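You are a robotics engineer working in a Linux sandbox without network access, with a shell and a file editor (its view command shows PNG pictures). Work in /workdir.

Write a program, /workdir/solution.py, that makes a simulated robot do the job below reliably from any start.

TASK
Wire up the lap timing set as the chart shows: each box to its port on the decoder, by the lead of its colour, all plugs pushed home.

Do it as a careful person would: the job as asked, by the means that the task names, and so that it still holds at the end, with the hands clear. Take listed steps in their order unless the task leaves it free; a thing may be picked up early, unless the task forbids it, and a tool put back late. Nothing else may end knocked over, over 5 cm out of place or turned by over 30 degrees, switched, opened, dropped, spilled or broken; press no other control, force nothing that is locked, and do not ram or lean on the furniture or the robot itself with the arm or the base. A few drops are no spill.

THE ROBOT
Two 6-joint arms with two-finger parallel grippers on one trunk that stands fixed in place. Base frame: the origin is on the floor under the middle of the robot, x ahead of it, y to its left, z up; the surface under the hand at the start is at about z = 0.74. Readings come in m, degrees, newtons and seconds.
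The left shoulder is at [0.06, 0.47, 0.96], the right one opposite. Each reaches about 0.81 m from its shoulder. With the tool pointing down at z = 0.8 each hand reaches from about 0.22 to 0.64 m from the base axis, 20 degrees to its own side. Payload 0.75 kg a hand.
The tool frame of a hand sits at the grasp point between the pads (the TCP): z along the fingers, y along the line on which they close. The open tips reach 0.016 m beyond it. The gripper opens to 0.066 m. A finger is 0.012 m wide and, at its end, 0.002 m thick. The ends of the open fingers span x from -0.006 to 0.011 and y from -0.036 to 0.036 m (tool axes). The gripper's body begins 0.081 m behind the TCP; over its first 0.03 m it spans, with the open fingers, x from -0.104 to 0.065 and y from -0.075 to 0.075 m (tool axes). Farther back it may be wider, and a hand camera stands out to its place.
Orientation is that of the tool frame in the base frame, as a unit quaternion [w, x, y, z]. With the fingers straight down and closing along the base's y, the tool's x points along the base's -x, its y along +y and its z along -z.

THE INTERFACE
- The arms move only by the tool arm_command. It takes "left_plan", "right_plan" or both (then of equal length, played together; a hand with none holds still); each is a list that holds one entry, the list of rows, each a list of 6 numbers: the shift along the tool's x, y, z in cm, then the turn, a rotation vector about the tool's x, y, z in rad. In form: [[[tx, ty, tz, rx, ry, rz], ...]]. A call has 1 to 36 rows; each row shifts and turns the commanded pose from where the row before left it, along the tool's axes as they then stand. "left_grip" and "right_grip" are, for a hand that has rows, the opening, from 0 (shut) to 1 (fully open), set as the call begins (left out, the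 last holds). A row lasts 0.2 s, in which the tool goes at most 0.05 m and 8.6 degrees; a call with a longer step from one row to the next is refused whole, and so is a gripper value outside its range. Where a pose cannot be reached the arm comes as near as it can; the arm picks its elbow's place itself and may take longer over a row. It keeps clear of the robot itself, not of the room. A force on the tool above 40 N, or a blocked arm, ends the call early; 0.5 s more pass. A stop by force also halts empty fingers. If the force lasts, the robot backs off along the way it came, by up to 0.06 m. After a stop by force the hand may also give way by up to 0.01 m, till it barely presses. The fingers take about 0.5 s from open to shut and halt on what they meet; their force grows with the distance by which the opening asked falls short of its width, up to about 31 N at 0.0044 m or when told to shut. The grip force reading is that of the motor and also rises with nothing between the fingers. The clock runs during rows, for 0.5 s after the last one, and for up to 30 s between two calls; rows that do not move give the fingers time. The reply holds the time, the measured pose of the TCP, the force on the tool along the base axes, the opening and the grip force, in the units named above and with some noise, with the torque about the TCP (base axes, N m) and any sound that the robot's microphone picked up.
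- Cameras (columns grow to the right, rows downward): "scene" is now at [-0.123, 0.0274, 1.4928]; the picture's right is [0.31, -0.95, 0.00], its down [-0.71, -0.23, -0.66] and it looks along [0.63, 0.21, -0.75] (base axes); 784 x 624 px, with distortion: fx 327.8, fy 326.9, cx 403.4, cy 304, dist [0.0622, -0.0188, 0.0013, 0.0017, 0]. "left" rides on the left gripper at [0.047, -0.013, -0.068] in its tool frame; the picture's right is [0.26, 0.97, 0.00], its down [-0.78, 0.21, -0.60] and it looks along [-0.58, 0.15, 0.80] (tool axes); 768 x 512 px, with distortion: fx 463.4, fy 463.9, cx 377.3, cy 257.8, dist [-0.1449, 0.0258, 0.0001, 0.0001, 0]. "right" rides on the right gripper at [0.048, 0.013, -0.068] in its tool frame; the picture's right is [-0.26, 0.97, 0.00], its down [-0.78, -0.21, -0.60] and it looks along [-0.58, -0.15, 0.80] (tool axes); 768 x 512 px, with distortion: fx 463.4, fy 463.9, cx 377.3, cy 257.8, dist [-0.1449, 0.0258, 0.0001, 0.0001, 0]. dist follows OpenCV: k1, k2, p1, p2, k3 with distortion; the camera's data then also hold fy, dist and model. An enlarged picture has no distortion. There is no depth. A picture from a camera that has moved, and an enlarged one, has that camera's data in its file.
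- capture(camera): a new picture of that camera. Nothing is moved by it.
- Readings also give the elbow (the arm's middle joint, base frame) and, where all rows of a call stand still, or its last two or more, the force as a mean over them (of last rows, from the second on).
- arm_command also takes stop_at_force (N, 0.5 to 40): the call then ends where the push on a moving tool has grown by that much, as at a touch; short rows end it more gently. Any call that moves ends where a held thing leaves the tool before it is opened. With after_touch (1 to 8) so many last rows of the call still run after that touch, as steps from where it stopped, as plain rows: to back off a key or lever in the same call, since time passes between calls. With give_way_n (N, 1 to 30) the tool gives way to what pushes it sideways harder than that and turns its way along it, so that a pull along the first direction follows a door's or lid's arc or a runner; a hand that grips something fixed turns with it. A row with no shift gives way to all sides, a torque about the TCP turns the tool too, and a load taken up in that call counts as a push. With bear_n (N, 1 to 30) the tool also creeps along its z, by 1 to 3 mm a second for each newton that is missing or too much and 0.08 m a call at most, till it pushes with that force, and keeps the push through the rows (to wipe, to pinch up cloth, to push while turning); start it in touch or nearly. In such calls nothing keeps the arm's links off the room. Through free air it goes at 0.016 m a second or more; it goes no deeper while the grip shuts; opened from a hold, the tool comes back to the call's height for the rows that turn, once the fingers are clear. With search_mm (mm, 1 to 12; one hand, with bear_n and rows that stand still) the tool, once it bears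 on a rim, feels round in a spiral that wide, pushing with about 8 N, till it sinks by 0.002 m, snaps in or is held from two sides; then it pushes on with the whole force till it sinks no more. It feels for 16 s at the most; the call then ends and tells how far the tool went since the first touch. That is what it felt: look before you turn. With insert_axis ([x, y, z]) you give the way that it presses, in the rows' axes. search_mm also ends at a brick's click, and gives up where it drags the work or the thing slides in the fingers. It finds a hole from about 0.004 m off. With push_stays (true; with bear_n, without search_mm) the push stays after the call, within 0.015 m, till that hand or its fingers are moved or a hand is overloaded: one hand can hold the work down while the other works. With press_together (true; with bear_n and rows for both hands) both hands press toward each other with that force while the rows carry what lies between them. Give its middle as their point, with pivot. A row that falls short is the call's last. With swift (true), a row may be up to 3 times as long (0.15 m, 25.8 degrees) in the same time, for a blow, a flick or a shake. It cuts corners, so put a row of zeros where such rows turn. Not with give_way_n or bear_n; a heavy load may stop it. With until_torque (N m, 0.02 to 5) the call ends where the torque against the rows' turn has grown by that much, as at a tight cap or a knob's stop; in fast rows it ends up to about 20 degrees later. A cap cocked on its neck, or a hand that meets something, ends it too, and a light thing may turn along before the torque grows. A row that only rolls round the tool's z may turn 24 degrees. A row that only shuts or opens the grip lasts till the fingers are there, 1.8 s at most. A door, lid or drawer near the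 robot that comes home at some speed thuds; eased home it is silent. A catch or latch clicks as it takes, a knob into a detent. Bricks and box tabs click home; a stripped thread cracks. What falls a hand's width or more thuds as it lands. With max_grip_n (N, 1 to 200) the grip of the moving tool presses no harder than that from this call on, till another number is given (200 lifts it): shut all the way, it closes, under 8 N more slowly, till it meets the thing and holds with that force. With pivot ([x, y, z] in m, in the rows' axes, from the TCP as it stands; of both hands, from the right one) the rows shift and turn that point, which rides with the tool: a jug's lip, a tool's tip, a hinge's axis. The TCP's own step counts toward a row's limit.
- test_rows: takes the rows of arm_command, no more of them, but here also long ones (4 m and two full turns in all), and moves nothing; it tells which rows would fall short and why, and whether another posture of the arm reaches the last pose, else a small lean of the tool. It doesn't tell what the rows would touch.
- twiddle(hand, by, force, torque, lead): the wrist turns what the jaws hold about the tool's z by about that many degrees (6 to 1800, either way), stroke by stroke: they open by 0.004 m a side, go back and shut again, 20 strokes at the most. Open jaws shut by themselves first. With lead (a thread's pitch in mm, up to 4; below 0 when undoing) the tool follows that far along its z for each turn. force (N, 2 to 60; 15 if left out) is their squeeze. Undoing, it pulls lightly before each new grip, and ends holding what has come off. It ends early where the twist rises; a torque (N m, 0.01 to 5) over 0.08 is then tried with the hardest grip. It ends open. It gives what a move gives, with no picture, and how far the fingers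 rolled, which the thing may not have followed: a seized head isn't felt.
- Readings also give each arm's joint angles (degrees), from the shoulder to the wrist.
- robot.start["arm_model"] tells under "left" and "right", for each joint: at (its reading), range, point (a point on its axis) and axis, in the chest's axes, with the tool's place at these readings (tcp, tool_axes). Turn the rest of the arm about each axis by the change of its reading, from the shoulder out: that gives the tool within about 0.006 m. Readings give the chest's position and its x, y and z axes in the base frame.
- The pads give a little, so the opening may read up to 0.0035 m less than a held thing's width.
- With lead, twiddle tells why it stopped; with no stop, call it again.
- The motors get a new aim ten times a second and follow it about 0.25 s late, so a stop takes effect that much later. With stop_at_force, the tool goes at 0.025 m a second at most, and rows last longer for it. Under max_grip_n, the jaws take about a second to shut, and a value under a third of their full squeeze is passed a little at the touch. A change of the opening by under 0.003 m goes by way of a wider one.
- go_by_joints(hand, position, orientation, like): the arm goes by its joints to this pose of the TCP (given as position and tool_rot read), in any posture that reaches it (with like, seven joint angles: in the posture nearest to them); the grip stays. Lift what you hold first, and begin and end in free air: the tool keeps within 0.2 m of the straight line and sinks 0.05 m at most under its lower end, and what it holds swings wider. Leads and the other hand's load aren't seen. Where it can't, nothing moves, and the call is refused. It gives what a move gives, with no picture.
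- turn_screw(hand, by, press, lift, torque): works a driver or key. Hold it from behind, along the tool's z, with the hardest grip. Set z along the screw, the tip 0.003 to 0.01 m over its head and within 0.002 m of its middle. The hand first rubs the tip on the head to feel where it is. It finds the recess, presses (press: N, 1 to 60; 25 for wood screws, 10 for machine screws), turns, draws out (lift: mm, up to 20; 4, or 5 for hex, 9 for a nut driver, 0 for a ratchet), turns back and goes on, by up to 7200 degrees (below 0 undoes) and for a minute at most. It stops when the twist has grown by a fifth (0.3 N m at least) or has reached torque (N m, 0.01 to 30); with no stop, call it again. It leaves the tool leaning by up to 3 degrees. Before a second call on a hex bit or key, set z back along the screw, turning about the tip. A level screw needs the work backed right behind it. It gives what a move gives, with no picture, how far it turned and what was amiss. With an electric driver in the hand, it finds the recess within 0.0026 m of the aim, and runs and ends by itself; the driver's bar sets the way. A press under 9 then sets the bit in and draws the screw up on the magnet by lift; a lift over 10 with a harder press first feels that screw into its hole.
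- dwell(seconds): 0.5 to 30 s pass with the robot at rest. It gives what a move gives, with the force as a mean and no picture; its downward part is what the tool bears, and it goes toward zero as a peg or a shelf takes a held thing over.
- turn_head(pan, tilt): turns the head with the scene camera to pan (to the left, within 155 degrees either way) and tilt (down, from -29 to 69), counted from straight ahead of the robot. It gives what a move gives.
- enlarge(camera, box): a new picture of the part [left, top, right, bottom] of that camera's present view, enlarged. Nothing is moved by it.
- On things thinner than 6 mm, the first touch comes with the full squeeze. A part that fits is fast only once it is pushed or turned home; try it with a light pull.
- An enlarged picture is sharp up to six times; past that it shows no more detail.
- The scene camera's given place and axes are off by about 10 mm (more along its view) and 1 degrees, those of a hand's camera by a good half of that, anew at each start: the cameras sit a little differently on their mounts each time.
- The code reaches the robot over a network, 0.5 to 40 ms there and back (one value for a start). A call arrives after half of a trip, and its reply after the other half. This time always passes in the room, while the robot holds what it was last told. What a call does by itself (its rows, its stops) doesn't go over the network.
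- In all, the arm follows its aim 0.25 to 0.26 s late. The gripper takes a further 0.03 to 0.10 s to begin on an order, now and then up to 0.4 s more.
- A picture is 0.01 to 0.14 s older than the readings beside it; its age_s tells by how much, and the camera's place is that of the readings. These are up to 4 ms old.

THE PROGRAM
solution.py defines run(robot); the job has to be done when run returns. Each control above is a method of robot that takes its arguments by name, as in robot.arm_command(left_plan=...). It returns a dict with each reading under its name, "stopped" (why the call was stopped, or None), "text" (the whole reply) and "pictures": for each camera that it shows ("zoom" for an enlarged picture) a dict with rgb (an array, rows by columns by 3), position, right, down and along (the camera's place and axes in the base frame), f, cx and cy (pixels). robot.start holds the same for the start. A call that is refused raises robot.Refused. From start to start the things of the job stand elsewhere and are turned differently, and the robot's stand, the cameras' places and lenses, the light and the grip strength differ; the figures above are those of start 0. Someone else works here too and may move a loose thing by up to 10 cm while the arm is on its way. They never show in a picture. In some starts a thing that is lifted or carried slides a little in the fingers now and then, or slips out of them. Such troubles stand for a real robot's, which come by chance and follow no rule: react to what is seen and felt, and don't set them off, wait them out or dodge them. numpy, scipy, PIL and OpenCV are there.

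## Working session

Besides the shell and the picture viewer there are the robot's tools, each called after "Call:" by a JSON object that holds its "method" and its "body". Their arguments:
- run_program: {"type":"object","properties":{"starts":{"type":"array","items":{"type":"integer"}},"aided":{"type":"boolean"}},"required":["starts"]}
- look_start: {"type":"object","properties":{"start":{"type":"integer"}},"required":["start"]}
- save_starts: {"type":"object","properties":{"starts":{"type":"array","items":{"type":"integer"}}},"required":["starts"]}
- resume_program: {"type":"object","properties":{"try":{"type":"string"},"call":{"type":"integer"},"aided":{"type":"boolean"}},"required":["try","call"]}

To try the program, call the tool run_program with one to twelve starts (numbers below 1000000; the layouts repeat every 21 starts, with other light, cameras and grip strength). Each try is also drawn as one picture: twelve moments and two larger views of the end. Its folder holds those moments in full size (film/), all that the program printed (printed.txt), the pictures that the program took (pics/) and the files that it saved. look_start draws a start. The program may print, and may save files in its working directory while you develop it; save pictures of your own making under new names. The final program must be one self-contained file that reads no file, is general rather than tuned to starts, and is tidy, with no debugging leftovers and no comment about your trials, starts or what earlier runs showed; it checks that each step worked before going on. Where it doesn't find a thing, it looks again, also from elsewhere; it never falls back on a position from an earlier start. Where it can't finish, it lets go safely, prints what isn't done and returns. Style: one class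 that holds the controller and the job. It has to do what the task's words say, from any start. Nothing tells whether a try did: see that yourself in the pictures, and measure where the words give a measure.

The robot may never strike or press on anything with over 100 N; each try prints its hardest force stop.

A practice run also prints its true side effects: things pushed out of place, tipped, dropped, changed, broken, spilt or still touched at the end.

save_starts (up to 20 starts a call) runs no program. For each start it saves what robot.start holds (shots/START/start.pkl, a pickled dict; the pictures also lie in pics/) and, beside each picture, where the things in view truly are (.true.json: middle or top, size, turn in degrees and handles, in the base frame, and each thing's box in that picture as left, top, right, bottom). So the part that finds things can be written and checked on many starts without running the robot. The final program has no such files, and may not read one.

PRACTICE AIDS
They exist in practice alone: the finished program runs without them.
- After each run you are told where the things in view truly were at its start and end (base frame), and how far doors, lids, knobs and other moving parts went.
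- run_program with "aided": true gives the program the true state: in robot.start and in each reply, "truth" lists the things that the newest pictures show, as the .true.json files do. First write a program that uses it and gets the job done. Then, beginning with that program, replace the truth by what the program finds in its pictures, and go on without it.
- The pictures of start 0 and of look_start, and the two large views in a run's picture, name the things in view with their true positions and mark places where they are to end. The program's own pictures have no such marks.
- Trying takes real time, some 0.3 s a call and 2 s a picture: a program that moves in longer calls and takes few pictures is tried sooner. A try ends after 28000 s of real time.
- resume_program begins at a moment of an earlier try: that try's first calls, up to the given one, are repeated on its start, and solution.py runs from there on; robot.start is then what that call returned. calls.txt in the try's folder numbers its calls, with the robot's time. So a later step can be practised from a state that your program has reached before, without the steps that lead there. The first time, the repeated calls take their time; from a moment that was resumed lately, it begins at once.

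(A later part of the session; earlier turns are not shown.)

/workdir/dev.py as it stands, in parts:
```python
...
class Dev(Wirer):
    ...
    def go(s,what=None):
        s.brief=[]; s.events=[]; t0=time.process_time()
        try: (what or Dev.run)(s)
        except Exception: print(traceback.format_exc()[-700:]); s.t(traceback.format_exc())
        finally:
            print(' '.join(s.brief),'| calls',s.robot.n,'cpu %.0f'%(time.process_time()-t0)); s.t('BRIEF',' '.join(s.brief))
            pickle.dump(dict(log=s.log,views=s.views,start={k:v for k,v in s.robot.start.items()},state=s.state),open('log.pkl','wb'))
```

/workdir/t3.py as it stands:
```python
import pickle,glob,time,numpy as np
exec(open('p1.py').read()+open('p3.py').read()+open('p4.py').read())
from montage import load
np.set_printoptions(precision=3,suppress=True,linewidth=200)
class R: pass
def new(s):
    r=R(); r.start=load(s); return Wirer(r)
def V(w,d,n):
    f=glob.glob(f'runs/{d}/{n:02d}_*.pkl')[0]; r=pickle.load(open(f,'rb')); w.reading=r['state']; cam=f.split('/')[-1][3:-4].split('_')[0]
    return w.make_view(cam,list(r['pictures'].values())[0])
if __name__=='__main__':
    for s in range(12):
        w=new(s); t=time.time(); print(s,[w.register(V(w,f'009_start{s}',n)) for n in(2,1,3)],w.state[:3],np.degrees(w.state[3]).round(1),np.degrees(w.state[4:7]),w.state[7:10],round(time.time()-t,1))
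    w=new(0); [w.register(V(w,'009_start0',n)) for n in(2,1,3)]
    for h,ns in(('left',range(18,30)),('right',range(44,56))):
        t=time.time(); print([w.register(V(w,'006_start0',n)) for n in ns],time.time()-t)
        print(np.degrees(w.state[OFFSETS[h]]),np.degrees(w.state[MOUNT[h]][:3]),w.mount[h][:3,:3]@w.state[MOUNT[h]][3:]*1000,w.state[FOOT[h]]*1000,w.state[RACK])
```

```bash
cd /workdir; cat p4.py
```

```text
    # ---- moving ----

    def joints_for(self, hand, pose, near=USUAL_JOINTS):
        """The joint readings at which the tool truly has a pose; None where that is out of reach."""
        read = shifted(pose, *-self.state[FOOT[hand]]) @ inverse(twist(self.state[LOCAL[hand]]))
        joints = posture(self.chain[hand], read, near)
        return None if joints is None else joints - self.state[OFFSETS[hand]]

    def ease(self, hand, *poses):
        """How far the arm stays from its limits on a short way through these poses; below zero if it cannot go it."""
        if max(carry(inverse(self.rack()) @ pose, GRIPPER)[:, 0].max() for pose in poses) > -0.002:
            return -1.0
        postures = [self.joints_for(hand, pose) for pose in poses]
        if any(joints is None for joints in postures) or np.ptp([joints[3:] for joints in postures], axis=0).max() > 2.2:
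            return -1.0
        return min(margin(self.chain[hand], joints) for joints in postures)

    def send(self, hand, rows, **options):
        """One arm command. Returns why it ended early, if it did."""
        self.reading = self.robot.arm_command(**{hand + "_plan": [np.array(rows, float).tolist()]}, **options)
        if self.reading["stopped"]:
            self.command[hand], self.aim[hand] = self.tcp(hand), self.joints(hand)
        return self.reading["stopped"]

    def grip(self, hand, gap):
        self.send(hand, np.zeros((3, 6)), **{hand + "_grip": gap / FULL_GAP})
        return self.reading[hand + "_finger_gap"]

    def drive(self, hand, goals, **options):
        """Leads the arm through joint goals: the TCP goes straight and the wrist's joints turn evenly.

        The aim runs ahead of each big joint by what sag and friction swallow; each move sharpens that guess."""
        chain, joints, (sag, play) = self.chain[hand], self.joints(hand), self.friction[hand]
        lag, sense, rows = (self.aim[hand] - joints)[:3], np.zeros(3), []
        for goal in goals:
            start, (begin, end) = joints, (forward(chain, angles)[:3, 3] for angles in (joints, goal))
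            stride = 0.04 if self.held is None else 0.025
            count = int(max(np.linalg.norm(end - begin) / stride, np.abs(goal - start).max() / 0.16)) + 1
            for share in np.arange(1, count + 1) / count:
                station = place_tcp(chain, begin + share * (end - begin), start + share * (goal - start))
                step, joints = (station - joints)[:3], station
                sense = np.where(np.abs(step) > 0.001, np.sign(step), sense)
                lag = np.where(np.abs(step) > 0.001, sag + play * sense, lag)
                self.aim[hand] = (station + np.r_[lag, 0, 0, 0]).clip(*(chain["limits"] + (0.005, -0.005)).T)
                rows += self.rows_to(hand, forward(chain, self.aim[hand]))
        for first in range(0, len(rows), 35):
            stopped = self.send(hand, rows[first:first + 35] + [np.zeros(6)], **options)
            if stopped:
                raise Setback(f"the {hand} arm {stopped}")
        surprise = ((self.aim[hand] - self.joints(hand))[:3] - sag - play * sense).clip(-0.015, 0.015) * np.abs(sense)
        sag += (0.9 if len(rows) > 3 else 0.55) * surprise
        play += (0.0 if len(rows) > 3 else 0.3) * surprise * sense
        play[:] = play.clip(0.4 * USUAL_FRICTION[1], 1.6 * USUAL_FRICTION[1])

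    def rows_to(self, hand, pose):
        """Rows that take the commanded pose to another."""
        step, rows = untwist(inverse(self.command[hand]) @ pose), []
        for left in range(int(max(np.linalg.norm(step[:3]) / 0.14, np.linalg.norm(step[3:]) / 0.047)) + 1, 0, -1):
            step = untwist(inverse(self.command[hand]) @ pose) / left
            self.command[hand] = self.command[hand] @ twist(step)
            rows.append(np.r_[100 * step[3:], step[:3]])
        return rows

    def move(self, hand, *poses, **options):
        """Takes the tool through true poses, or as near to their orientations as the wrist goes."""
        chain, goals = self.chain[hand], []
        for pose in poses:
            joints = self.joints_for(hand, pose, (goals or [self.joints(hand)])[-1])
            if joints is None:
                raise Setback(f"the {hand} arm cannot reach {np.round(pose[:3, 3], 2)}")
            allowed = joints.clip(*(chain["limits"] + (0.02, -0.02)).T)
            goals.append(place_tcp(chain, forward(chain, joints)[:3, 3], allowed))
        self.drive(hand, goals, **options)

    def settle(self, hand, pose, point, tolerance, tries=4):
        """Nudges the big joints until a point of the tool is where the pose has it, within a tolerance for each axis."""
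        for left in range(tries, -1, -1):
            tool, joints = self.tool(hand), self.joints(hand)
            error = carry(pose, point) - carry(tool, point)
            if (np.abs(error) < tolerance).all() or not left:
                return np.abs(error)
            jacobian = forward(self.chain[hand], joints, True)[1][:, :3]
            lever = jacobian[3:] + np.cross(jacobian[:3].T, tool[:3, :3] @ point).T
            self.drive(hand, [np.r_[joints[:3] + 0.85 * np.linalg.solve(lever, error), self.aim[hand][3:]]])

    def cruising(self, pose):
        """The pose at the height for travel, and so far from the fronts that the hand may turn."""
        depth = carry(inverse(self.rack()), pose[:3, 3])[0]
        return shifted(pose, x=min(0, -0.07 - depth), z=max(0, CRUISE - pose[2, 3]))

    def fly(self, hand, pose, **options):
        """Up, across and down to a pose."""
        here = self.tool(hand)
        way = [self.cruising(here), self.cruising(pose)] if distance(here, pose) > 0.06 else []
        self.move(hand, *way, pose, **options)

    def park(self, hand):
        """Takes the hand out of the head camera's view and unwinds its wrist."""
        outward = 1 if hand == "left" else -1
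        pose = pose_of(tool_axes(0.35 * outward, TILT), np.multiply(PARK, (1, outward, 1)))
        here = self.tool(hand)
        if distance(here, pose) < 0.03:
            return
        joints = posture(self.chain[hand], pose, USUAL_JOINTS)
        self.drive(hand, [place_tcp(self.chain[hand], self.cruising(here)[:3, 3], self.joints(hand)), joints])
        if np.abs(self.joints(hand) - joints).max() > 0.4:
            turned = Rotation.from_matrix(pose[:3, :3]).as_quat(scalar_first=True)
            self.reading = self.robot.go_by_joints(hand=hand, position=pose[:3, 3].tolist(), orientation=turned.tolist(),
                                                   like=np.insert(np.degrees(joints), 2, 0).tolist())
            self.command[hand], self.aim[hand] = pose, joints

    # ---- looking ----

    def look(self, hand):
        view = self.make_view(hand, self.robot.capture(camera=hand)["pictures"][hand])
        if self.fingers_seen[hand] < 2 and view["gap"] > 0.02:
            self.register_fingers(view)
        view["marks"] = self.register(view)
        return view

    def survey(self):
        """Three enlarged pictures from the head that cover the table and the fronts."""
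        self.overview = []
        for middle in (0.0, 0.36, -0.36):
            y = self.state[RACK][1] + middle
            corners = np.array([(x, y + side, z) for x, z in ((0.25, 0.74), (0.60, 0.83)) for side in (-0.2, 0.2)])
            pixels = project(self.head, carry(inverse(self.head["pose"]), corners))
            size = np.array(self.head["rgb"].shape[1::-1])
            half = size * (np.ptp(pixels, axis=0) / size).max() / 2
            centre = ((pixels.min(0) + pixels.max(0)) / 2).clip(half, size - half)
            box = np.r_[centre - half, centre + half].astype(int).tolist()
            view = self.make_view("scene", self.robot.enlarge(camera="scene", box=box)["pictures"]["zoom"])
            view["middle"], view["marks"] = y, self.register(view)
            self.overview.append(view)

    def aim_head(self, pan=0.0, tilt=48.0):
        self.reading = self.robot.turn_head(pan=pan, tilt=tilt)
        self.head = self.make_view("scene", self.robot.capture(camera="scene")["pictures"]["scene"])

    def calibrate(self, hand):
        """Shows the hand's camera the labels from many sides."""
        outward, good = 1 if hand == "left" else -1, 0
        for x, y, z, yaw, tilt in ((-0.09, 0.20, 0.10, 0, 45), (-0.12, 0.08, 0.13, 0, 62), (-0.12, 0.30, 0.13, 15, 62),
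                                   (-0.10, 0.24, 0.09, -35, 55), (-0.10, 0.16, 0.09, 20, 50), (-0.06, 0.34, 0.05, 10, 42),
                                   (-0.06, 0.10, 0.05, -10, 42)):
            pose = self.rack() @ pose_of(tool_axes(np.radians(outward * yaw), np.radians(tilt)), (x, outward * y, z))
            if self.ease(hand, pose) > 0.03 and (good or z > 0.08):
                self.move(hand, pose, **{hand + "_grip": 0.45})
                good += self.look(hand)["marks"] > 0
        self.park(hand)
        return good >= 3 and self.fingers_seen[hand] > 0

    def loose_plugs(self):
        """The plugs that the head sees lying, as many of each colour as it has open ports."""
        wanted = [colour for colour, _ in self.open_ports]
        found = distinct([plug for view in self.overview
                          for plug in self.find_plugs(view, set(wanted), (0.39, view["middle"]), (0.17, 0.21))])
        return [plug for colour in set(wanted) for plug in [plug for plug in found if plug["colour"] == colour][:wanted.count(colour)]]

    def spot_plug(self, view, plug, reach):
        """The plug as a hand's picture shows it, within reach of where it was thought to lie."""
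        colour, to_camera, options = plug["colour"], inverse(self.camera_pose(view)), []
        for found in self.find_plugs(view, [colour], plug["pose"][:3, 3], (reach, reach))[:4]:
            shift, share = fit_plug(view, to_camera @ found["pose"], colour, ON_TABLE, 14)
            pose = found["pose"] @ twist(shift)
            if share > 0.4:
                merit = found["score"] + share - 6 * distance(pose, plug["pose"]) + 0.2 * pose[:3, 0] @ plug["pose"][:3, 0]
                options.append((merit, dict(plug, pose=pose)))
        if not options:
            raise Setback(f"the {colour} plug is not where it was seen")
        return max(options, key=lambda option: option[0])[1]

    def measure_held(self, hand, colour, reach):
        """Takes a picture of the held plug and updates its pose in the hand; returns the view and the fit's share."""
        view = self.look(hand)
        if view["gap"] < BODIES[colour][1] - 0.005:
            self.held = None
            raise Setback(f"the {colour} plug has slipped out of the fingers")
        shift, share = fit_plug(view, inverse(self.camera_in_tool(hand, self.state)) @ self.held, colour, IN_HAND, reach)
        if share > 0.55:
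            self.held = self.held @ twist(shift)
        return view, share

    # ---- planning ----

    def seat(self, port, roll=0.0, gap=0.0):
        """A plug's pose when it is home in a port, or this far short of it."""
        colour, side = port
        return self.rack() @ pose_of(turn((roll, 0, 0)), (-BODY_LENGTH / 2 - gap, LEADS[colour][side], 0))

    def choose_roll(self, hand, port, grasp):
        """The easiest roll of the hand about a plug that goes into a port, as (cost, roll); None if there is none."""
        options = []
        for roll in np.radians((0,) if port[0] == "blue" else (0, 10, -10, 20, -20)):
            gate = LEADS[port[0]]["pin"][0] + GATE
            ease = self.ease(hand, self.seat(port, roll) @ grasp, self.seat(port, roll, gate) @ grasp)
            if ease > 0.05:
                options.append((0.15 * abs(roll) + max(0, 0.2 - ease), roll))
        return min(options, default=None)

    def choose_skew(self, hand, plug, tilt=TILT, flip=0.0, least=0.04):
        """The easiest turn of the hand against a lying plug, as (cost, skew); None if there is none."""
        options = []
        for skew in np.radians((0, 7, -7, 14, -14, 22, -22)):
            tool = self.level(plug) @ grasp_of(plug["colour"], tilt, 0.0, flip + skew)
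            ease = self.ease(hand, tool, shifted(tool, z=HOVER))
            if ease > least:
                options.append((0.3 * abs(skew) + max(0, 0.14 - ease), flip + skew))
            if ease > 0.14:
                break
        return min(options, default=None)

    def level(self, plug):
        """A lying plug's pose without its pitch, and no lower than the table allows."""
        pose = self.lying(plug["colour"], *plug["pose"][:2, 3], yaw_of(plug["pose"]))
        return shifted(pose, z=max(0, plug["pose"][2, 3] - pose[2, 3] - 0.001))

    def pairings(self, plugs):
        """Which plug may go to which port. The left plug of a lead takes the left port, so that no loop forms."""
        pairs = []
        for plug in plugs:
            ports = sorted((port for port in self.open_ports if port[0] == plug["colour"]), key=lambda port: LEADS[port[0]][port[1]])
            for other in plugs:
                if other["colour"] == plug["colour"] and other is not plug:
                    ahead = plug["pose"][:3, 0] + other["pose"][:3, 0] + (0.3, 0, 0)
                    ports = [ports[int(np.cross(ahead, (plug["pose"] - other["pose"])[:3, 3])[2] > 0)]]
            pairs += [(plug, port) for port in ports]
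        return pairs

    def choose_job(self, plugs):
        """The next plug, its port and the hand that takes it there; no hand if it has to be shifted first."""
        jobs = []
        for plug, port in self.pairings(plugs):
            way = (self.seat(port) - plug["pose"])[1, 3]
            cost = abs(way) + 0.3 * self.setbacks[port]
            for other in plugs:
                across = (other["pose"] - plug["pose"])[1, 3]
                if other["colour"] == plug["colour"] and across * way > 0 and abs(way) > abs(across):
                    cost += 0.4
            jobs.append((cost + 0.6, plug, port, None))
            for hand in HANDS:
                roll = self.choose_roll(hand, port, grasp_of(port[0]))
                skew = roll and self.choose_skew(hand, plug)
                if skew:
                    jobs.append((cost + roll[0] + skew[0], plug, port, hand))
        return min(jobs, key=lambda job: job[0])[1:]

    def clutter(self, pose, colour):
        """How much of other leads the head sees around a place on the table."""
        view = min(self.overview, key=lambda view: abs(view["middle"] - pose[1, 3]))
        points = np.insert(patch((-0.04, tip_of(colour) + 0.005), (-0.022, 0.022)), 2, 0, axis=1)
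        return paint_at(view, inverse(self.camera_pose(view)) @ pose, points, set(LEADS) - {colour}).mean()

    def choose_shift(self, plug, port):
        """A hand, its tilt and flip, and a place to lay a plug from which it can be taken to its port."""
        colour, (x, y) = plug["colour"], plug["pose"][:2, 3]
        takers = [hand for hand in HANDS if self.choose_roll(hand, port, grasp_of(colour))]
        grasps = [(skew[0] + 0.1 * (TILT - tilt), hand, tilt, flip, skew[1]) for hand in HANDS
                  for tilt, flip in ((TILT, 0), (TILT / 2, 0), (0, 0), (0, np.pi), (TILT / 2, np.pi))
                  for skew in [self.choose_skew(hand, plug, tilt, flip)] if skew]
        spots = [self.lying(colour, self.state[RACK][0] - back, y + aside, np.radians(yaw))
                 for back in (0.08, 0.11, 0.14, 0.17) for aside in np.arange(-0.24, 0.25, 0.03) for yaw in (-30, 0, 30)]
        costs = [distance(spot, plug["pose"]) + 0.5 * distance(spot, self.seat(port)) + 1.5 * self.clutter(spot, colour)
                 + 0.05 * abs(yaw_of(inverse(spot) @ plug["pose"])) for spot in spots]
        for spot in (spots[index] for index in np.argsort(costs)):
            tries = [shifted(spot @ grasp_of(colour, skew=skew), y=aside) for skew in (-0.15, 0.15) for aside in (-0.015, 0.015)]
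            if any(all(self.ease(taker, tool) > 0.05 for tool in tries) for taker in takers):
                for _, hand, tilt, flip, skew in sorted(grasps):
                    tool = spot @ grasp_of(colour, tilt, skew=flip)
                    if self.ease(hand, tool, shifted(tool, z=HOVER)) > 0.04:
                        return hand, tilt, flip, spot
        raise Setback(f"no hand can move the {colour} plug at {x:.2f}, {y:.2f}")

    # ---- handling plugs ----

    def pick(self, hand, plug, tilt=TILT, flip=0.0):
        """Homes in on a lying plug, grasps it and lifts it."""
        colour, along, height, reach = plug["colour"], -0.002, HOVER, 0.12

        def grasp():
            skew = self.choose_skew(hand, plug, tilt, flip, least=0.0)
            if not skew:
                raise Setback(f"the {colour} plug lies out of the {hand} hand's reach")
            gap = BODIES[colour][0] + 0.012 + 0.02 * abs(np.sin(skew[1]))
            return self.level(plug) @ grasp_of(colour, tilt, along, skew[1]), gap
        for _ in range(5):
            tool, gap = grasp()
            self.fly(hand, shifted(tool, z=height), **{hand + "_grip": gap / FULL_GAP})
            view, before = self.look(hand), plug
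            plug = self.spot_plug(view, plug, reach)
            steady = distance(plug["pose"], before["pose"]) < (0.025 if height == HOVER else 0.008)
            if steady and height == CLOSE_LOOK:
                break
            height = CLOSE_LOOK if steady else HOVER
        else:
            raise Setback(f"the {colour} plug does not lie still")
        to_camera = inverse(self.camera_pose(view)) @ plug["pose"]
        along = min((-0.002, -0.006, 0.002, -0.009),
                    key=lambda along: round(flanks(view, to_camera, (along - 0.012, along + 0.006)).sum() / 0.002))
        covered = flanks(view, to_camera, (along - 0.004, tip_of(colour) + 0.004)).min() > 0.0012
        tool, gap = grasp()
        self.move(hand, shifted(tool, z=0.014), **{hand + "_grip": gap / FULL_GAP})
        self.settle(hand, shifted(tool, z=0.014), (0, 0, 0.012), (0.002, 0.002, 0.005), 2)
        self.move(hand, tool)
        self.settle(hand, tool, (0, 0, 0.012), (0.003, 0.003, 0.0017), 2)
        gap = self.grip(hand, 0.0)
        if abs(gap - BODIES[colour][0] + 0.0013) > 0.0016:
            raise Setback(f"the fingers shut to {gap * 1000:.1f} mm on the {colour} plug")
        tool = self.tool(hand)
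        self.held = between_pads(inverse(tool) @ plug["pose"])
        way = [shifted(tool, z=0.004)]
        if covered:
            way.append(shifted(way[0], *(tool @ self.held)[:3, 0] * (-1, -1, 0) * (tip_of(colour) + 0.03)))
        self.move(hand, *way, shifted(way[-1], z=HOVER))
        for left in (2, 1, 0):
            view, share = self.measure_held(hand, colour, 45)
            if not self.hooked(view, colour):
                break
            if not left:
                raise Setback(f"a cable hangs on the {colour} plug")
            self.shed(hand)
        if share <= 0.55:
            raise Setback(f"the {colour} plug does not sit properly in the fingers")

    def hooked(self, view, colour):
        """Whether another lead's cable lies across the held plug."""
        to_camera = inverse(self.camera_in_tool(view["camera"], self.state)) @ self.held
        length = (-0.005, tip_of(colour))
        top = np.insert(patch(length, (-0.002, 0.002), 0.001), 2, 0.004, axis=1)
        over = paint_at(view, to_camera, top, set(LEADS) - {colour}).mean() * np.ptp(length)
        return over > 0.0015 and flanks(view, to_camera, (length[0] - 0.005, length[1]), (0.009, 0.011)).min() > 0.0012

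    def shed(self, hand):
        """Dips the held plug's tip and draws it back, so that what hangs on it slides off."""
        tool = self.tool(hand)
        plug = tool @ self.held
        dipped = pose_of(turn(0.8 * plug[:3, 1]) @ tool[:3, :3], tool[:3, 3])
        back = plug[:3, 0] * (-0.06, -0.06, 0)
        self.move(hand, shifted(dipped, *back / 2 - 0.02 * UP), shifted(dipped, *back * 1.5 - 0.02 * UP), shifted(tool, *back))

    def lay(self, hand, spot):
        """Lays the held plug down, drawing it forward so that its cable trails behind."""
        tool = shifted(spot @ inverse(self.held), z=0.002)
        behind = shifted(tool, *spot[:3, 0] * -0.05 + 0.03 * UP)
        self.fly(hand, behind if self.ease(hand, behind) > 0 else shifted(tool, z=0.03))
        self.move(hand, shifted(tool, z=0.01))
        self.move(hand, tool)
        self.let_go(hand)

    def let_go(self, hand):
        """Opens the fingers and draws them back along themselves."""
        self.held = None
        self.grip(hand, 0.027)
        tool = self.tool(hand)
        self.move(hand, shifted(tool, *-0.04 * tool[:3, 2]))

    def plug_in(self, hand, port):
        """Carries the held plug to a port and pushes it home."""
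        colour, pin = port[0], LEADS[port[0]]["pin"][0]
        roll = self.choose_roll(hand, port, inverse(self.held))
        if not roll:
            raise Setback(f"the {hand} hand cannot bring the {colour} plug to its port")

        def tool(gap):
            return self.seat(port, roll[1], pin + gap) @ inverse(self.held)
        self.fly(hand, shifted(tool(GATE), z=0.012))
        for search in (5, 7, 9):
            view, _ = self.measure_held(hand, colour, 30)
            if self.hooked(view, colour):
                raise Setback(f"a cable hangs on the {colour} plug")
            tip = carry(self.held, (tip_of(colour), 0, 0))
            self.move(hand, tool(0.009))
            self.settle(hand, tool(0.008), tip, (0.004, 0.0013, 0.0013))
            self.move(hand, tool(0.002))
            if self.push_home(hand, port, search):
                self.open_ports.remove(port)
                return self.let_go(hand)
            self.move(hand, shifted(self.tool(hand), *-0.5 * GATE * self.rack()[:3, 0]), tool(GATE))
        raise Setback(f"the {colour} plug does not go into its port")

    def push_home(self, hand, port, search):
        """Lets the held plug feel its way into a port; tells whether it has snapped in and stands flush."""
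        axis = self.tool(hand)[:3, :3].T @ self.rack()[:3, 0]
        for options in (dict(bear_n=15, search_mm=search), dict(bear_n=24, search_mm=2)):
            self.send(hand, np.zeros((3, 6)), insert_axis=axis.tolist(), **options)
            self.command[hand], self.aim[hand] = self.tcp(hand), self.joints(hand)
            short = -(inverse(self.seat(port)) @ self.tool(hand) @ self.held)[0, 3]
            if "snap" in self.reading.get("heard", "") and short < 0.003:
                return True
            if short > LEADS[port[0]]["pin"][0] - 0.003:
                break
        return False

    def recover(self, hand, colour):
        """Lays down what the hand still holds, and takes the hand off the table."""
        if self.held is not None:
            tool = self.tool(hand)
            plug = tool @ self.held
            x = min(plug[0, 3], self.state[RACK][0] - 0.1)
            self.lay(hand, self.lying(colour, x, plug[1, 3], yaw_of(plug)))
        else:
            self.let_go(hand)

    # ---- the job ----

    def prepare(self):
        for hand in HANDS:
            self.park(hand)
        self.aim_head()
        self.survey()
        for hand in HANDS:
            self.calibrate(hand)

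    def work(self, plug, port, hand):
        try:
            if hand:
                self.pick(hand, plug)
                self.plug_in(hand, port)
            else:
                hand, tilt, flip, spot = self.choose_shift(plug, port)
                self.pick(hand, plug, tilt, flip)
                self.lay(hand, spot)
        except Setback as setback:
            print(f"{port[0]} lead, {port[1]} end: {setback}")
            self.setbacks[port] += 1
            if hand:
                self.recover(hand, port[0])
        if hand:
            self.park(hand)

    def run(self):
        self.prepare()
        for _ in range(24):
            if not self.open_ports:
                break
            self.survey()
            plugs = self.loose_plugs()
            if not plugs:
                break
            self.work(*self.choose_job(plugs))
        for colour, side in self.open_ports:
            print(f"Not done: the {colour} lead is not plugged into the {side}.")


def run(robot):
    Wirer(robot).run()
```

```bash
cd /workdir; cat dev.py; cat rp.py; cat top.py; cat vv.py; cat fake.py; ls runs; cat solution.py
```

```text
"""Development wrapper: logs calls, keeps views, prints short traces."""
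import pickle, time, traceback
import numpy as np, cv2
SRC=''.join(open('/workdir/'+f).read() for f in('p1.py','p3.py','p4.py'))
exec(compile(SRC,'core','exec'))
np.set_printoptions(precision=1,suppress=True,linewidth=200)
class Spy:
    def __init__(s,r,log): s.r=r; s.start=r.start; s.Refused=r.Refused; s.n=0; s.log=log; s.truth=None
    def __getattr__(s,name):
        def f(**kw):
            rep=getattr(s.r,name)(**kw); s.n+=1
            if rep.get('truth'): s.truth=rep['truth']
            s.log.append(dict(n=s.n,call=name,kw=kw,rep={k:v for k,v in rep.items() if k!='pictures'}))
            return rep
        return f
class Dev(Wirer):
    def __init__(s,robot):
        s.log=[]; s.lines=open('trace.txt','w'); s.views=[]
        super().__init__(Spy(robot,s.log))
    def t(s,*a): print(s.robot.n,*a,file=s.lines,flush=True)
    def make_view(s,camera,picture):
        v=super().make_view(camera,picture)
        s.views.append(dict(n=s.robot.n,camera=camera,meta={k:x for k,x in picture.items() if k!='rgb'},reading={k:x for k,x in s.reading.items() if k not in('pictures','truth')},state=s.state.copy(),cov=s.cov.copy(),held=s.held,open=list(s.open_ports),truth=s.robot.truth))
        cv2.imwrite(f'v{s.robot.n:03d}.jpg',picture['rgb'][...,::-1],[1,96]); return v
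    def look(s,hand):
        v=super().look(hand); s.t('  look marks',v['marks']); return v
    def drive(s,hand,goals,**o):
        q0=s.joints(hand); fr=s.friction[hand].copy()
        try: super().drive(hand,goals,**o)
        finally:
            q=s.joints(hand); ch=s.chain[hand]; A,B=forward(ch,q),forward(ch,goals[-1])
            s.log[-1].update(hand=hand,q0=q0,goals=goals,q=q,aim=s.aim[hand].copy(),fr=fr)
            s.t('    drive',hand[0],np.round(B[:3,3]*1000).astype(int),'err',(A-B)[:3,3]*1000,'rot %.1f'%np.degrees(np.linalg.norm(untwist(inverse(B)@A)[:3])),'q',np.round(np.degrees(q)).astype(int),'dq',np.degrees(q-goals[-1])[3:],'F',s.reading[hand+'_wrist_force'],s.reading['stopped'] or '')
    def spot_plug(s,view,plug,reach):
        p=super().spot_plug(view,plug,reach); s.t('  spot',p['pose'][:3,3]*1000,'yaw %.0f pitch %.0f'%(np.degrees(yaw_of(p['pose'])),np.degrees(np.arcsin(p['pose'][2,0]))),s.true(p['colour'],p['pose'])); return p
    def true(s,c,pose):
        T=[t for t in s.robot.truth or [] if t['name']==c+' plug']
        if not T: return ''
        cen=carry(pose,((LEADS[c]['pin'][0]-.01)/2,0,0)); t=min(T,key=lambda t:np.linalg.norm(cen-t['centre']))
        return 'TRUTH err %s yaw %.0f tilt %s'%((cen-t['centre'])*1000,(t['yaw']+270)%360-180,t.get('tilt'))
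    def measure_held(s,hand,colour,reach):
        b=s.held; v,share=super().measure_held(hand,colour,reach); d=untwist(inverse(b)@s.held)
        s.t('  held share %.2f'%share,np.degrees(d[:3]),d[3:]*1000,'gap',v['gap'],s.true(colour,s.tool(hand)@s.held)); return v,share
    def hooked(s,view,colour):
        h=super().hooked(view,colour)
        if h: s.t('  HOOKED'); s.events.append('hook')
        return h
    def grip(s,hand,gap):
        g=super().grip(hand,gap); s.t('  grip',gap,g); return g
    def push_home(s,hand,port,search):
        tip=lambda:(carry(inverse(s.rack())@s.tool(hand)@s.held,(tip_of(port[0]),0,0))-(0,LEADS[port[0]][port[1]],0))*1000
        a=tip(); n=s.robot.n; ok=super().push_home(hand,port,search)
        s.t('  push',ok,'tip',a,'->',tip(),[(l['rep'].get('heard'),(l['rep']['stopped'] or '')[30:75]) for l in s.log[n:]])
        if not ok: s.events.append('miss')
        return ok
    def loose_plugs(s):
        P=super().loose_plugs(); s.t('SURVEY',[v['marks'] for v in s.overview],' '.join('%s(%d,%d,%d|%.1f)'%(p['colour'][0],*(p['pose'][:2,3]*1000),np.degrees(yaw_of(p['pose'])),p['score']) for p in sorted(P,key=lambda p:-p['pose'][1,3]))); return P
    def choose_shift(s,plug,port):
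        r=super().choose_shift(plug,port); s.t('SHIFT',r[0],np.degrees(r[1:3]),r[3][:2,3]*1000,np.degrees(yaw_of(r[3]))); return r
    def work(s,plug,port,hand):
        s.events=[]; n=s.robot.n; s.t('JOB',port,hand,plug['pose'][:2,3]*1000,round(np.degrees(yaw_of(plug['pose']))))
        super().work(plug,port,hand); s.brief.append(f"{n}:{port[0][0]}{port[1][0]}{(hand or 'shift')[0].upper()}{'' if port not in s.open_ports else '!'}{''.join('+'+e for e in s.events)}")
    def prepare(s):
        super().prepare(); s.t('RACK',s.state[:3]*1000,np.degrees(s.state[3]),s.fingers_seen,[np.degrees(s.state[OFFSETS[h]]) for h in HANDS])
    def go(s,what=None):
        s.brief=[]; s.events=[]; t0=time.process_time()
        try: (what or Dev.run)(s)
        except Exception: print(traceback.format_exc()[-700:]); s.t(traceback.format_exc())
        finally:
            print(' '.join(s.brief),'| calls',s.robot.n,'cpu %.0f'%(time.process_time()-t0)); s.t('BRIEF',' '.join(s.brief))
            pickle.dump(dict(log=s.log,views=s.views,start={k:v for k,v in s.robot.start.items()},state=s.state),open('log.pkl','wb'))
# replay helper: w,V=replay('10_0'); v=V(n) sets state as it was before view n
from t3 import *
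np.set_printoptions(precision=2,suppress=True,linewidth=200)
def replay(name):
    r_,s_=name.split('_'); d=f'runs/{int(r_):03d}_start{s_}'; D=pickle.load(open(d+'/log.pkl','rb')); r=R(); r.start=D['start']; w=Wirer(r); w.D=D
    w.views={v['n']:v for v in D['views']}
    def V(n,reg=False):
        m=w.views[n]; w.reading=m['reading']; w.state=m['state'].copy(); w.cov=m['cov'].copy(); w.held=m['held']; w.open_ports=list(m['open']); w.truth=m['truth']
        v=w.make_view(m['camera'],dict(m['meta'],rgb=np.ascontiguousarray(cv2.imread(f'{d}/v{n:03d}.jpg')[...,::-1])))
        if reg: v['marks']=w.register(v)
        return v
    return w,V
# top-down mosaic of a survey: python3 top.py cols run:n ...  (n = call number of the SURVEY line)
from rp import *
import sys
from mont import mont
def top(w,V,n,z=.743):
    x,y=np.meshgrid(np.arange(.58,.2,-.001),np.arange(.52,-.52,-.001),indexing='ij'); G=np.stack([x,y,np.full_like(x,z)],-1); im=np.zeros(x.shape+(3,),np.uint8)
    for k in(n,n-1,n-2):
        v=V(k); px=project(v,carry(inverse(w.camera_pose(v)),G)); m=within(v,px); im[m]=sample(v['rgb'],px)[m]
    im=im[...,::-1].astype(float); return (255*np.clip(im/np.percentile(im,99.5),0,1)**.8).astype(np.uint8)
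if __name__=='__main__':
    ims=[]; last=None
    for a in sys.argv[2:]:
        if ':' in a: name,a=a.split(':'); w,V=replay(name)
        im=top(w,V,int(a)); cv2.putText(im,f'{name}:{a}',(5,372),0,.8,(255,0,255),2); ims.append(im)
    mont(ims,'view/a.png',int(sys.argv[1]),800)
# python3 vv.py run cols width n n n ...  -> view/a.png ; a "run:n" item switches run
import sys,cv2,glob,numpy as np
from mont import mont
run,cols,w=sys.argv[1],int(sys.argv[2]),int(sys.argv[3]); ims=[]
for a in sys.argv[4:]:
    if ':' in a: run,a=a.split(':')
    r,s=run.split('_'); im=cv2.imread(f'runs/{int(r):03d}_start{s}/v{int(a):03d}.jpg'); im=((im/255.)**.8*255).astype(np.uint8)
    cv2.putText(im,f'{run}:{a}',(5,28),0,1,(255,0,255),2); ims.append(im)
mont(ims,'view/a.png',cols,w)
# kinematic stand-in for a quick smoke test of motion code
from t3 import *
exec(open('p1.py').read()+open('p3.py').read()+open('p4.py').read())
w=new(0); w.state,w.cov=pickle.load(open('w0.pkl','rb'))
for h in HANDS:
    for p in w.open_ports: print(h,p,w.choose_roll(h,p,grasp_of(p[0])))
w.overview=[]
for n,m in((2,0),(1,.36),(3,-.36)):
    v=V(w,'009_start0',n); v['middle']=m; w.overview.append(v)
t=time.time(); P=w.loose_plugs(); print(len(P),time.time()-t); j=w.choose_job(P); print(j,time.time()-t)
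p=[p for p in P if p['colour']=='white' and p['pose'][1,3]>.05][0]; print(w.choose_shift(p,('white','box')),time.time()-t)
003_start0
004_start0
005_start1
006_start0
007_start0
008_start0
009_start0
009_start1
009_start10
009_start11
009_start2
009_start3
009_start4
009_start5
009_start6
009_start7
009_start8
009_start9
010_start0
010_start1
011_start1
import sys; sys.path.insert(0,'/workdir')
from dev import *
def run(robot):
    D=pickle.load(open('/workdir/runs/010_start1/log.pkl','rb')); now=robot.start
    class R: start=D['start']
    w=Wirer(R); w.robot=robot; w.reading=now; h='left'; w.command[h]=w.tcp(h); P=w.tcp(h); q0=w.joints(h)
    print(np.degrees(q0),now['left_wrist_force'],now['left_wrist_torque'])
    for d in((0,0,0),(0,3,0),(0,6,0),(0,0,0),(0,-3,0),(0,-6,0),(0,0,0),(0,0,4),(0,0,8),(0,0,0),(0,0,-4),(0,0,-8),(0,0,0),(3,0,0),(6,0,0),(0,0,0),(4,4,3),(7,7,5),(10,10,7),(13,12,8),(16,12,8),(19,12,8)):
        T=shifted(P,*np.array(d)/1000); st=w.send(h,w.rows_to(h,T)+[np.zeros(6)]*2); r=w.reading; q=w.joints(h)
        print(d,'moved',(w.tcp(h)-P)[:3,3]*1000,'F',r[h+'_wrist_force'],r.get(h+'_mean force'),r[h+'_wrist_torque'],'lag',np.degrees(solve(w.chain[h],T,q)-q).round(2).tolist(),r.get('heard',''),(st or '')[:60])
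```

View /workdir/view/a.png

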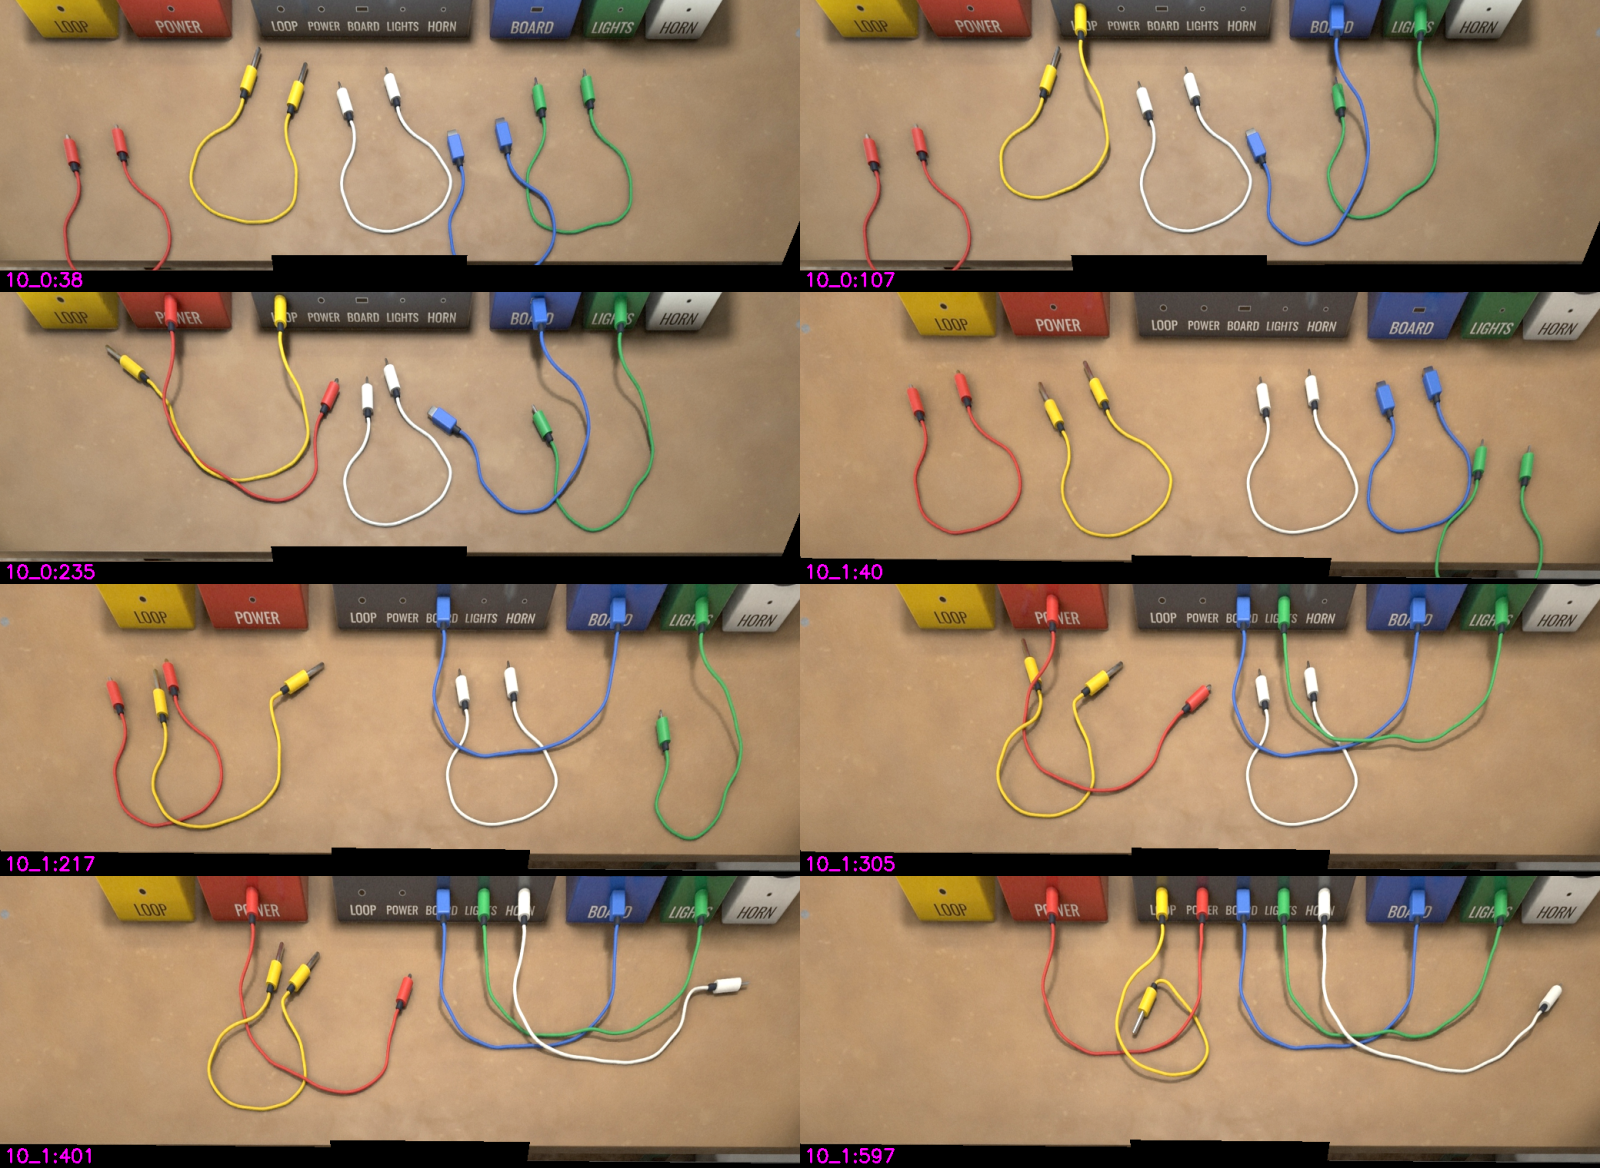

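```bash
cd /workdir; cat > solution.py <<'E'
import sys; sys.path.insert(0,'/workdir')
import dev
def run(robot): dev.Dev(robot).go()
E
grep -hE "JOB|push|SHIFT" runs/010_start0/trace.txt runs/010_start1/trace.txt | cut -c1-230; cat k1.py; cat runs/011_start1/printed.txt | cut -c1-200
```

```text
38 JOB ('yellow', 'decoder') left [456.  135.6] -16
56   push True tip [-0.7  0.3  0.9] -> [29.3  0.3 -2.2] [('snap', 'it sank and bears again, or is held from two ')]
62 JOB ('green', 'box') right [ 462.  -242.2] 4
79   push True tip [-2.5  2.6 -0.4] -> [15.7  1.9 -3.1] [('snap', ' it sank and bears again, or is held from two')]
85 JOB ('blue', 'box') right [ 404.  -133.2] 8
101   push True tip [-0.4 -0.3  1.8] -> [ 9.3  2.  -0.9] [('snap', ' it sank and bears again, or is held from two')]
107 JOB ('green', 'decoder') right [ 452. -179.] 12
126 JOB ('yellow', 'box') left [476. 197.] -12
148 JOB ('red', 'decoder') left [398.  364.5] 12
171 JOB ('red', 'box') left [388.2 408.1] 84
192 JOB ('red', 'decoder') left [443.   96.8] -32
213 JOB ('red', 'box') left [460.  262.7] 16
229   push True tip [-1.9 -0.7  0.3] -> [ 9.2  0.6 -1.6] [('snap', 'it sank and bears again, or is held from two ')]
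235 JOB ('white', 'box') right [466.   11.4] 12
257   push False tip [-14.4  -3.9 -11.4] -> [ 27.5  -5.9 -15.9] [(None, ' the force on the tool passed its limit at 40'), (None, ' the force on the tool passed its limit at 45')]
40 JOB ('blue', 'box') right [ 460.  -299.1] 12
62 JOB ('yellow', 'decoder') left [449.  133.2] 24
80   push False tip [-2.   0.7 -0. ] -> [20.2  1.1 -3.6] [(None, 'it sank and bears again, or is held from two '), (None, 'the force on the tool passed its limit at 40 ')]
88   push False tip [-0.6 -1.2  0.7] -> [  5.4 -10.3  -8.3] [(None, 'the force on the tool passed its limit at 40 '), (None, '')]
98   push False tip [ 1.9 -3.9  5.6] -> [36.6 -7.8 26.7] [(None, 'the force on the tool passed its limit at 40 '), (None, 'the force on the tool passed its limit at 40 ')]
108 JOB ('yellow', 'box') left [428.  184.5] 52
128 JOB ('green', 'box') right [ 353.  -422.5] -12
143   push True tip [-3.7  0.5 -1.6] -> [15.7 -0.1 -3.7] [('snap', ' it sank and bears again, or is held from two')]
149 JOB ('blue', 'decoder') right [ 441.9 -237.9] 16
166   push True tip [-0.2 -2.5  1. ] -> [10.1  1.1 -0.8] [('snap', ' it sank and bears again, or is held from two')]
172 JOB ('yellow', 'box') left [424.  314.5] 20
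195 JOB ('blue', 'box') right [ 433.6 -264.5] -36
211   push True tip [-1.1  0.7 -0.5] -> [10.4  1.5 -2. ] [('snap', ' it sank and bears again, or is held from two')]
217 JOB ('red', 'decoder') left [458.1 298.1] 16
237   push False tip [-1.6 -1.7  0.2] -> [  1.   -7.4 -11.2] [(None, 'the force on the tool passed its limit at 40 ')]
246   push False tip [-0.4 -1.7  1.7] -> [ 0.4 -7.3 -9.5] [(None, 'the force on the tool passed its limit at 40 ')]
252   push False tip [-0.8 -0.8  2.5] -> [ 0.6 -6.8 -7.4] [(None, 'the force on the tool passed its limit at 40 ')]
262 JOB ('red', 'box') left [418.  334.9] 76
277   push True tip [-1.5 -0.3 -0.4] -> [10.5  1.2 -2.4] [('snap', 'it sank and bears again, or is held from two ')]
283 JOB ('green', 'decoder') right [ 388.  -340.2] 8
299   push True tip [-3.4  1.4 -1. ] -> [15.8  0.7 -4.2] [(None, ' it sank and bears again, or is held from two'), ('snap', ' the force on the tool passed its limit at 40')]
305 JOB ('red', 'decoder') left [430.    3.7] -44
320   push False tip [-1.8 -0.2  0.5] -> [ 1.9 -1.  -5.3] [(None, 'the force on the tool passed its limit at 40 ')]
327   push False tip [-0.1 -1.4  2.9] -> [ 0.1 -6.6 -9.5] [(None, 'the force on the tool passed its limit at 40 ')]
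334   push False tip [-0.   1.4  1.1] -> [ 1.3 -1.8 -4.9] [(None, 'the force on the tool passed its limit at 40 ')]
344 JOB ('white', 'box') right [ 453. -143.] 8
368 JOB ('white', 'decoder') right [ 445.1 -189. ] 64
379 JOB ('white', 'decoder') right [ 445.9 -187.2] 64
395   push True tip [-2.7  0.1 -0.1] -> [16.1  1.8 -3.1] [('snap', ' it sank and bears again, or is held from two')]
401 JOB ('white', 'box') right [ 437.  -424.9] -80
424 JOB ('yellow', 'decoder') left [449.7 129.2] -32
439   push False tip [-1.4 -2.9  2.5] -> [38.8  6.   8.4] [(None, 'the force on the tool passed its limit at 40 '), (None, 'the force on the tool passed its limit at 40 ')]
446   push False tip [-2.5 -0.2  0.9] -> [38.9 -8.4 -6.7] [(None, 'the force on the tool passed its limit at 40 '), (None, 'the force on the tool passed its limit at 40 ')]
453   push False tip [ 0.3 -1.8  2.6] -> [ 38.8 -12.   -2.2] [(None, 'the force on the tool passed its limit at 40 '), (None, 'the force on the tool passed its limit at 40 ')]
463 JOB ('red', 'decoder') left [433.   -4.7] -24
485 JOB ('white', 'box') right [ 429.6 -453.9] -36
506 JOB ('red', 'decoder') right [431.   -7.7] -8
520   push True tip [-3.2  1.1  0.2] -> [11.1  0.9 -1.3] [('snap', ' the force on the tool passed its limit at 40')]
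526 JOB ('white', 'box') right [ 426.  -452.7] -32
546 JOB ('yellow', 'decoder') left [474.8 161.2] 28
561   push True tip [-1.1  2.9  0.5] -> [30.4  0.7 -2.7] [('snap', 'the force on the tool passed its limit at 40 ')]
567 JOB ('white', 'box') right [ 425.  -448.7] -36
589 JOB ('yellow', 'box') None [415.3  69.3] 148
589 SHIFT left [  0. 180.] [412.5 129.3] 0.0
597 JOB ('white', 'box') right [ 424.  -456.8] -36
from t3 import *
import sys
for d in('010_start0','010_start1'):
    D=pickle.load(open(f'runs/{d}/log.pkl','rb')); r=R(); r.start=D['start']; w=Wirer(r); L=D['log']
    for h in HANDS:
        X=[];Y=[]
        for l in L:
            if l.get('hand')==h and not l['rep']['stopped'] and np.abs(l['aim']-l['q']).max()<.04:
                Jm=forward(w.chain[h],l['q'],True)[1]; W=np.r_[l['rep'][h+'_wrist_torque'],l['rep'][h+'_wrist_force']]
                X.append(l['aim']-l['q']); Y.append(-Jm.T@W)
        X=np.array(X);Y=np.array(Y)
        print(d,h,len(X),[(np.round(np.polyfit(X[:,j],Y[:,j],1),1).tolist(),round(np.corrcoef(X[:,j],Y[:,j])[0,1],2), np.percentile(Y[:,j],[10,90]).round(2).tolist()) for j in range(6)])
    last=None
    for l in L:
        if 'bear_n' in l['kw']:
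            h='left' if 'left_plan' in l['kw'] else 'right'; rp=l['rep']
            print(l['n'],h,l['kw']['bear_n'],l['kw']['search_mm'],'dt %.1f'%(rp['time_s']-last['time_s']),'moved',((np.array(rp[h+'_position'])-last[h+'_position'])*1000).round(1),'touch',np.multiply(rp.get(f'the {h} tool went since the first touch',0),1000),'mean',rp.get(h+'_mean force'),'F',rp[h+'_wrist_force'],rp.get('heard',''),(rp['stopped'] or '')[30:50])
        if 'time_s' in l['rep'] and 'left_position' in l['rep']: last=l['rep']
[ 54.   49.5  73.5 131.4 -43.8  84.7] [-3.8, 5.1, 0.6] [-0.25, -0.06, -0.3]
(0, 0, 0) moved [0. 0. 0.] F [-4.1, 5.1, 1.7] [-3.68, 5.1, 0.76] [-0.2, -0.07, -0.28] lag [-0.03, -0.03, 0.03, 0.09, 0.07, -0.07]  
(0, 3, 0) moved [ 0.1  0.4 -0.3] F [7.6, -12.7, -0.3] [7.05, -13.26, 0.63] [0.18, -0.04, 0.18] lag [-0.23, -0.42, 0.65, 0.23, 0.29, 0.18]  
(0, 6, 0) moved [ 0.   0.9 -0.3] F [11.3, -18.0, -2.7] [11.35, -17.4, -2.21] [0.24, -0.05, 0.1] lag [-0.35, -0.52, 0.77, 0.48, -0.09, 0.42]  
(0, 0, 0) moved [-0.2  0.7  0.9] F [-8.0, 12.6, -0.3] [-6.84, 11.9, -1.27] [-0.25, 0.13, -0.4] lag [0.07, 0.32, -0.46, 0.09, -0.33, 0.13]  
(0, -3, 0) moved [-0.4 -0.1  1.1] F [-9.5, 16.1, 1.8] [-11.02, 16.74, 2.49] [-0.19, 0.01, -0.25] lag [0.13, 0.43, -0.54, -0.17, 0.14, -0.2]  
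(0, -6, 0) moved [-0.3 -0.6  1. ] F [-15.7, 20.7, 4.9] [-14.96, 20.97, 4.41] [-0.17, -0.14, -0.19] lag [0.27, 0.6, -0.85, -0.22, 0.31, -0.44]  
(0, 0, 0) moved [-0.1 -0.5 -0.3] F [5.7, -11.0, 2.2] [2.94, -8.86, 3.3] [0.25, -0.16, 0.3] lag [-0.19, -0.32, 0.5, 0.18, 0.67, -0.36]  
(0, 0, 4) moved [-0.2 -0.3 -0.2] F [7.3, -11.6, -1.7] [7.39, -11.88, -2.0] [0.14, -0.17, 0.1] lag [-0.17, -0.7, 0.4, 0.52, 0.29, -0.53]  
(0, 0, 8) moved [-0.3  0.4  0. ] F [4.3, -4.3, -5.0] [9.52, -12.1, -5.03] [-0.08, -0.21, -0.16] lag [-0.09, -1.05, 0.35, 0.54, 0.01, -0.08]  
(0, 0, 0) moved [-0.3  0.   0. ] F [3.7, -5.4, 0.9] [4.56, -7.13, 0.32] [0.2, 0.15, 0.19] lag [-0.09, -0.13, 0.28, -0.11, 0.47, 0.23]  
(0, 0, -4) moved [ 0.  -0.2 -0.2] F [1.7, -5.2, 3.4] [1.02, -3.25, 2.67] [0.24, 0.09, 0.27] lag [-0.09, 0.31, 0.15, -0.14, 0.55, -0.11]  
(0, 0, -8) moved [ 0.  -0.3 -0.3] F [-5.0, 6.2, 6.9] [-5.76, 4.97, 6.57] [0.28, 0.09, 0.3] lag [-0.11, 0.76, 0.09, -0.37, 0.82, -0.05]  
(0, 0, 0) moved [ 0.  -0.2 -0.3] F [1.1, -3.6, 1.6] [0.35, -1.7, 1.23] [-0.15, -0.21, -0.12] lag [-0.11, -0.17, 0.18, 0.28, 0.27, -0.66]  
(3, 0, 0) moved [ 0.   0.  -0.2] F [-8.9, 9.0, 3.2] [-8.63, 8.86, 2.92] [-0.21, -0.27, -0.11] lag [-0.33, 0.19, -0.48, 0.36, 0.22, -0.74]  
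(6, 0, 0) moved [ 0.1 -0.2  0.2] F [-17.9, 18.4, 5.6] [-17.47, 19.14, 4.58] [-0.12, -0.12, -0.08] lag [-0.5, 0.46, -0.7, -0.36, 0.46, -0.53]  
(0, 0, 0) moved [ 0.  -0.4  0.2] F [0.3, -2.5, 1.6] [0.22, -1.8, 1.61] [0.02, 0.21, 0.13] lag [-0.01, -0.19, 0.58, -0.71, 0.57, 0.23]  
(4, 4, 3) moved [ 0.1  0.3 -0.2] F [5.7, -14.7, -1.3] [5.67, -13.23, -0.27] [0.18, -0.08, 0.31] lag [-0.62, -0.56, 0.43, 0.14, 0.45, -0.44]  
(7, 7, 5) moved [ 0.1  0.4 -0.3] F [1.2, -10.8, -0.6] [0.9, -10.82, -0.43] [0.33, -0.27, 0.21] lag [-1.02, -0.86, 0.65, -0.06, 0.58, -0.33]  
(10, 10, 7) moved [ 0.2  0.7 -0.3] F [-1.2, -11.6, -0.8] [-0.75, -11.49, -1.33] [0.31, -0.22, 0.2] lag [-1.36, -1.08, 0.78, -0.34, 0.6, -0.24]  
(13, 12, 8) moved [ 0.3  0.9 -0.3] F [-3.7, -9.2, -0.9] [-4.0, -9.66, -0.95] [0.31, -0.26, 0.21] lag [-1.67, -1.1, 0.67, -0.49, 0.64, -0.14]  
(16, 12, 8) moved [0.5 1.2 0. ] F [-14.5, 3.3, 0.5] [-14.11, 2.42, 0.58] [0.26, -0.21, 0.12] lag [-1.84, -0.67, -0.04, -0.49, 0.48, -0.13]  
(19, 12, 8) moved [1.3 1.1 0.4] F [-19.5, 10.2, 1.1] [-21.25, 10.89, 1.3] [0.14, 0.07, -0.03] lag [-1.9, -0.35, -0.41, -1.09, 0.4, -0.22]  
```

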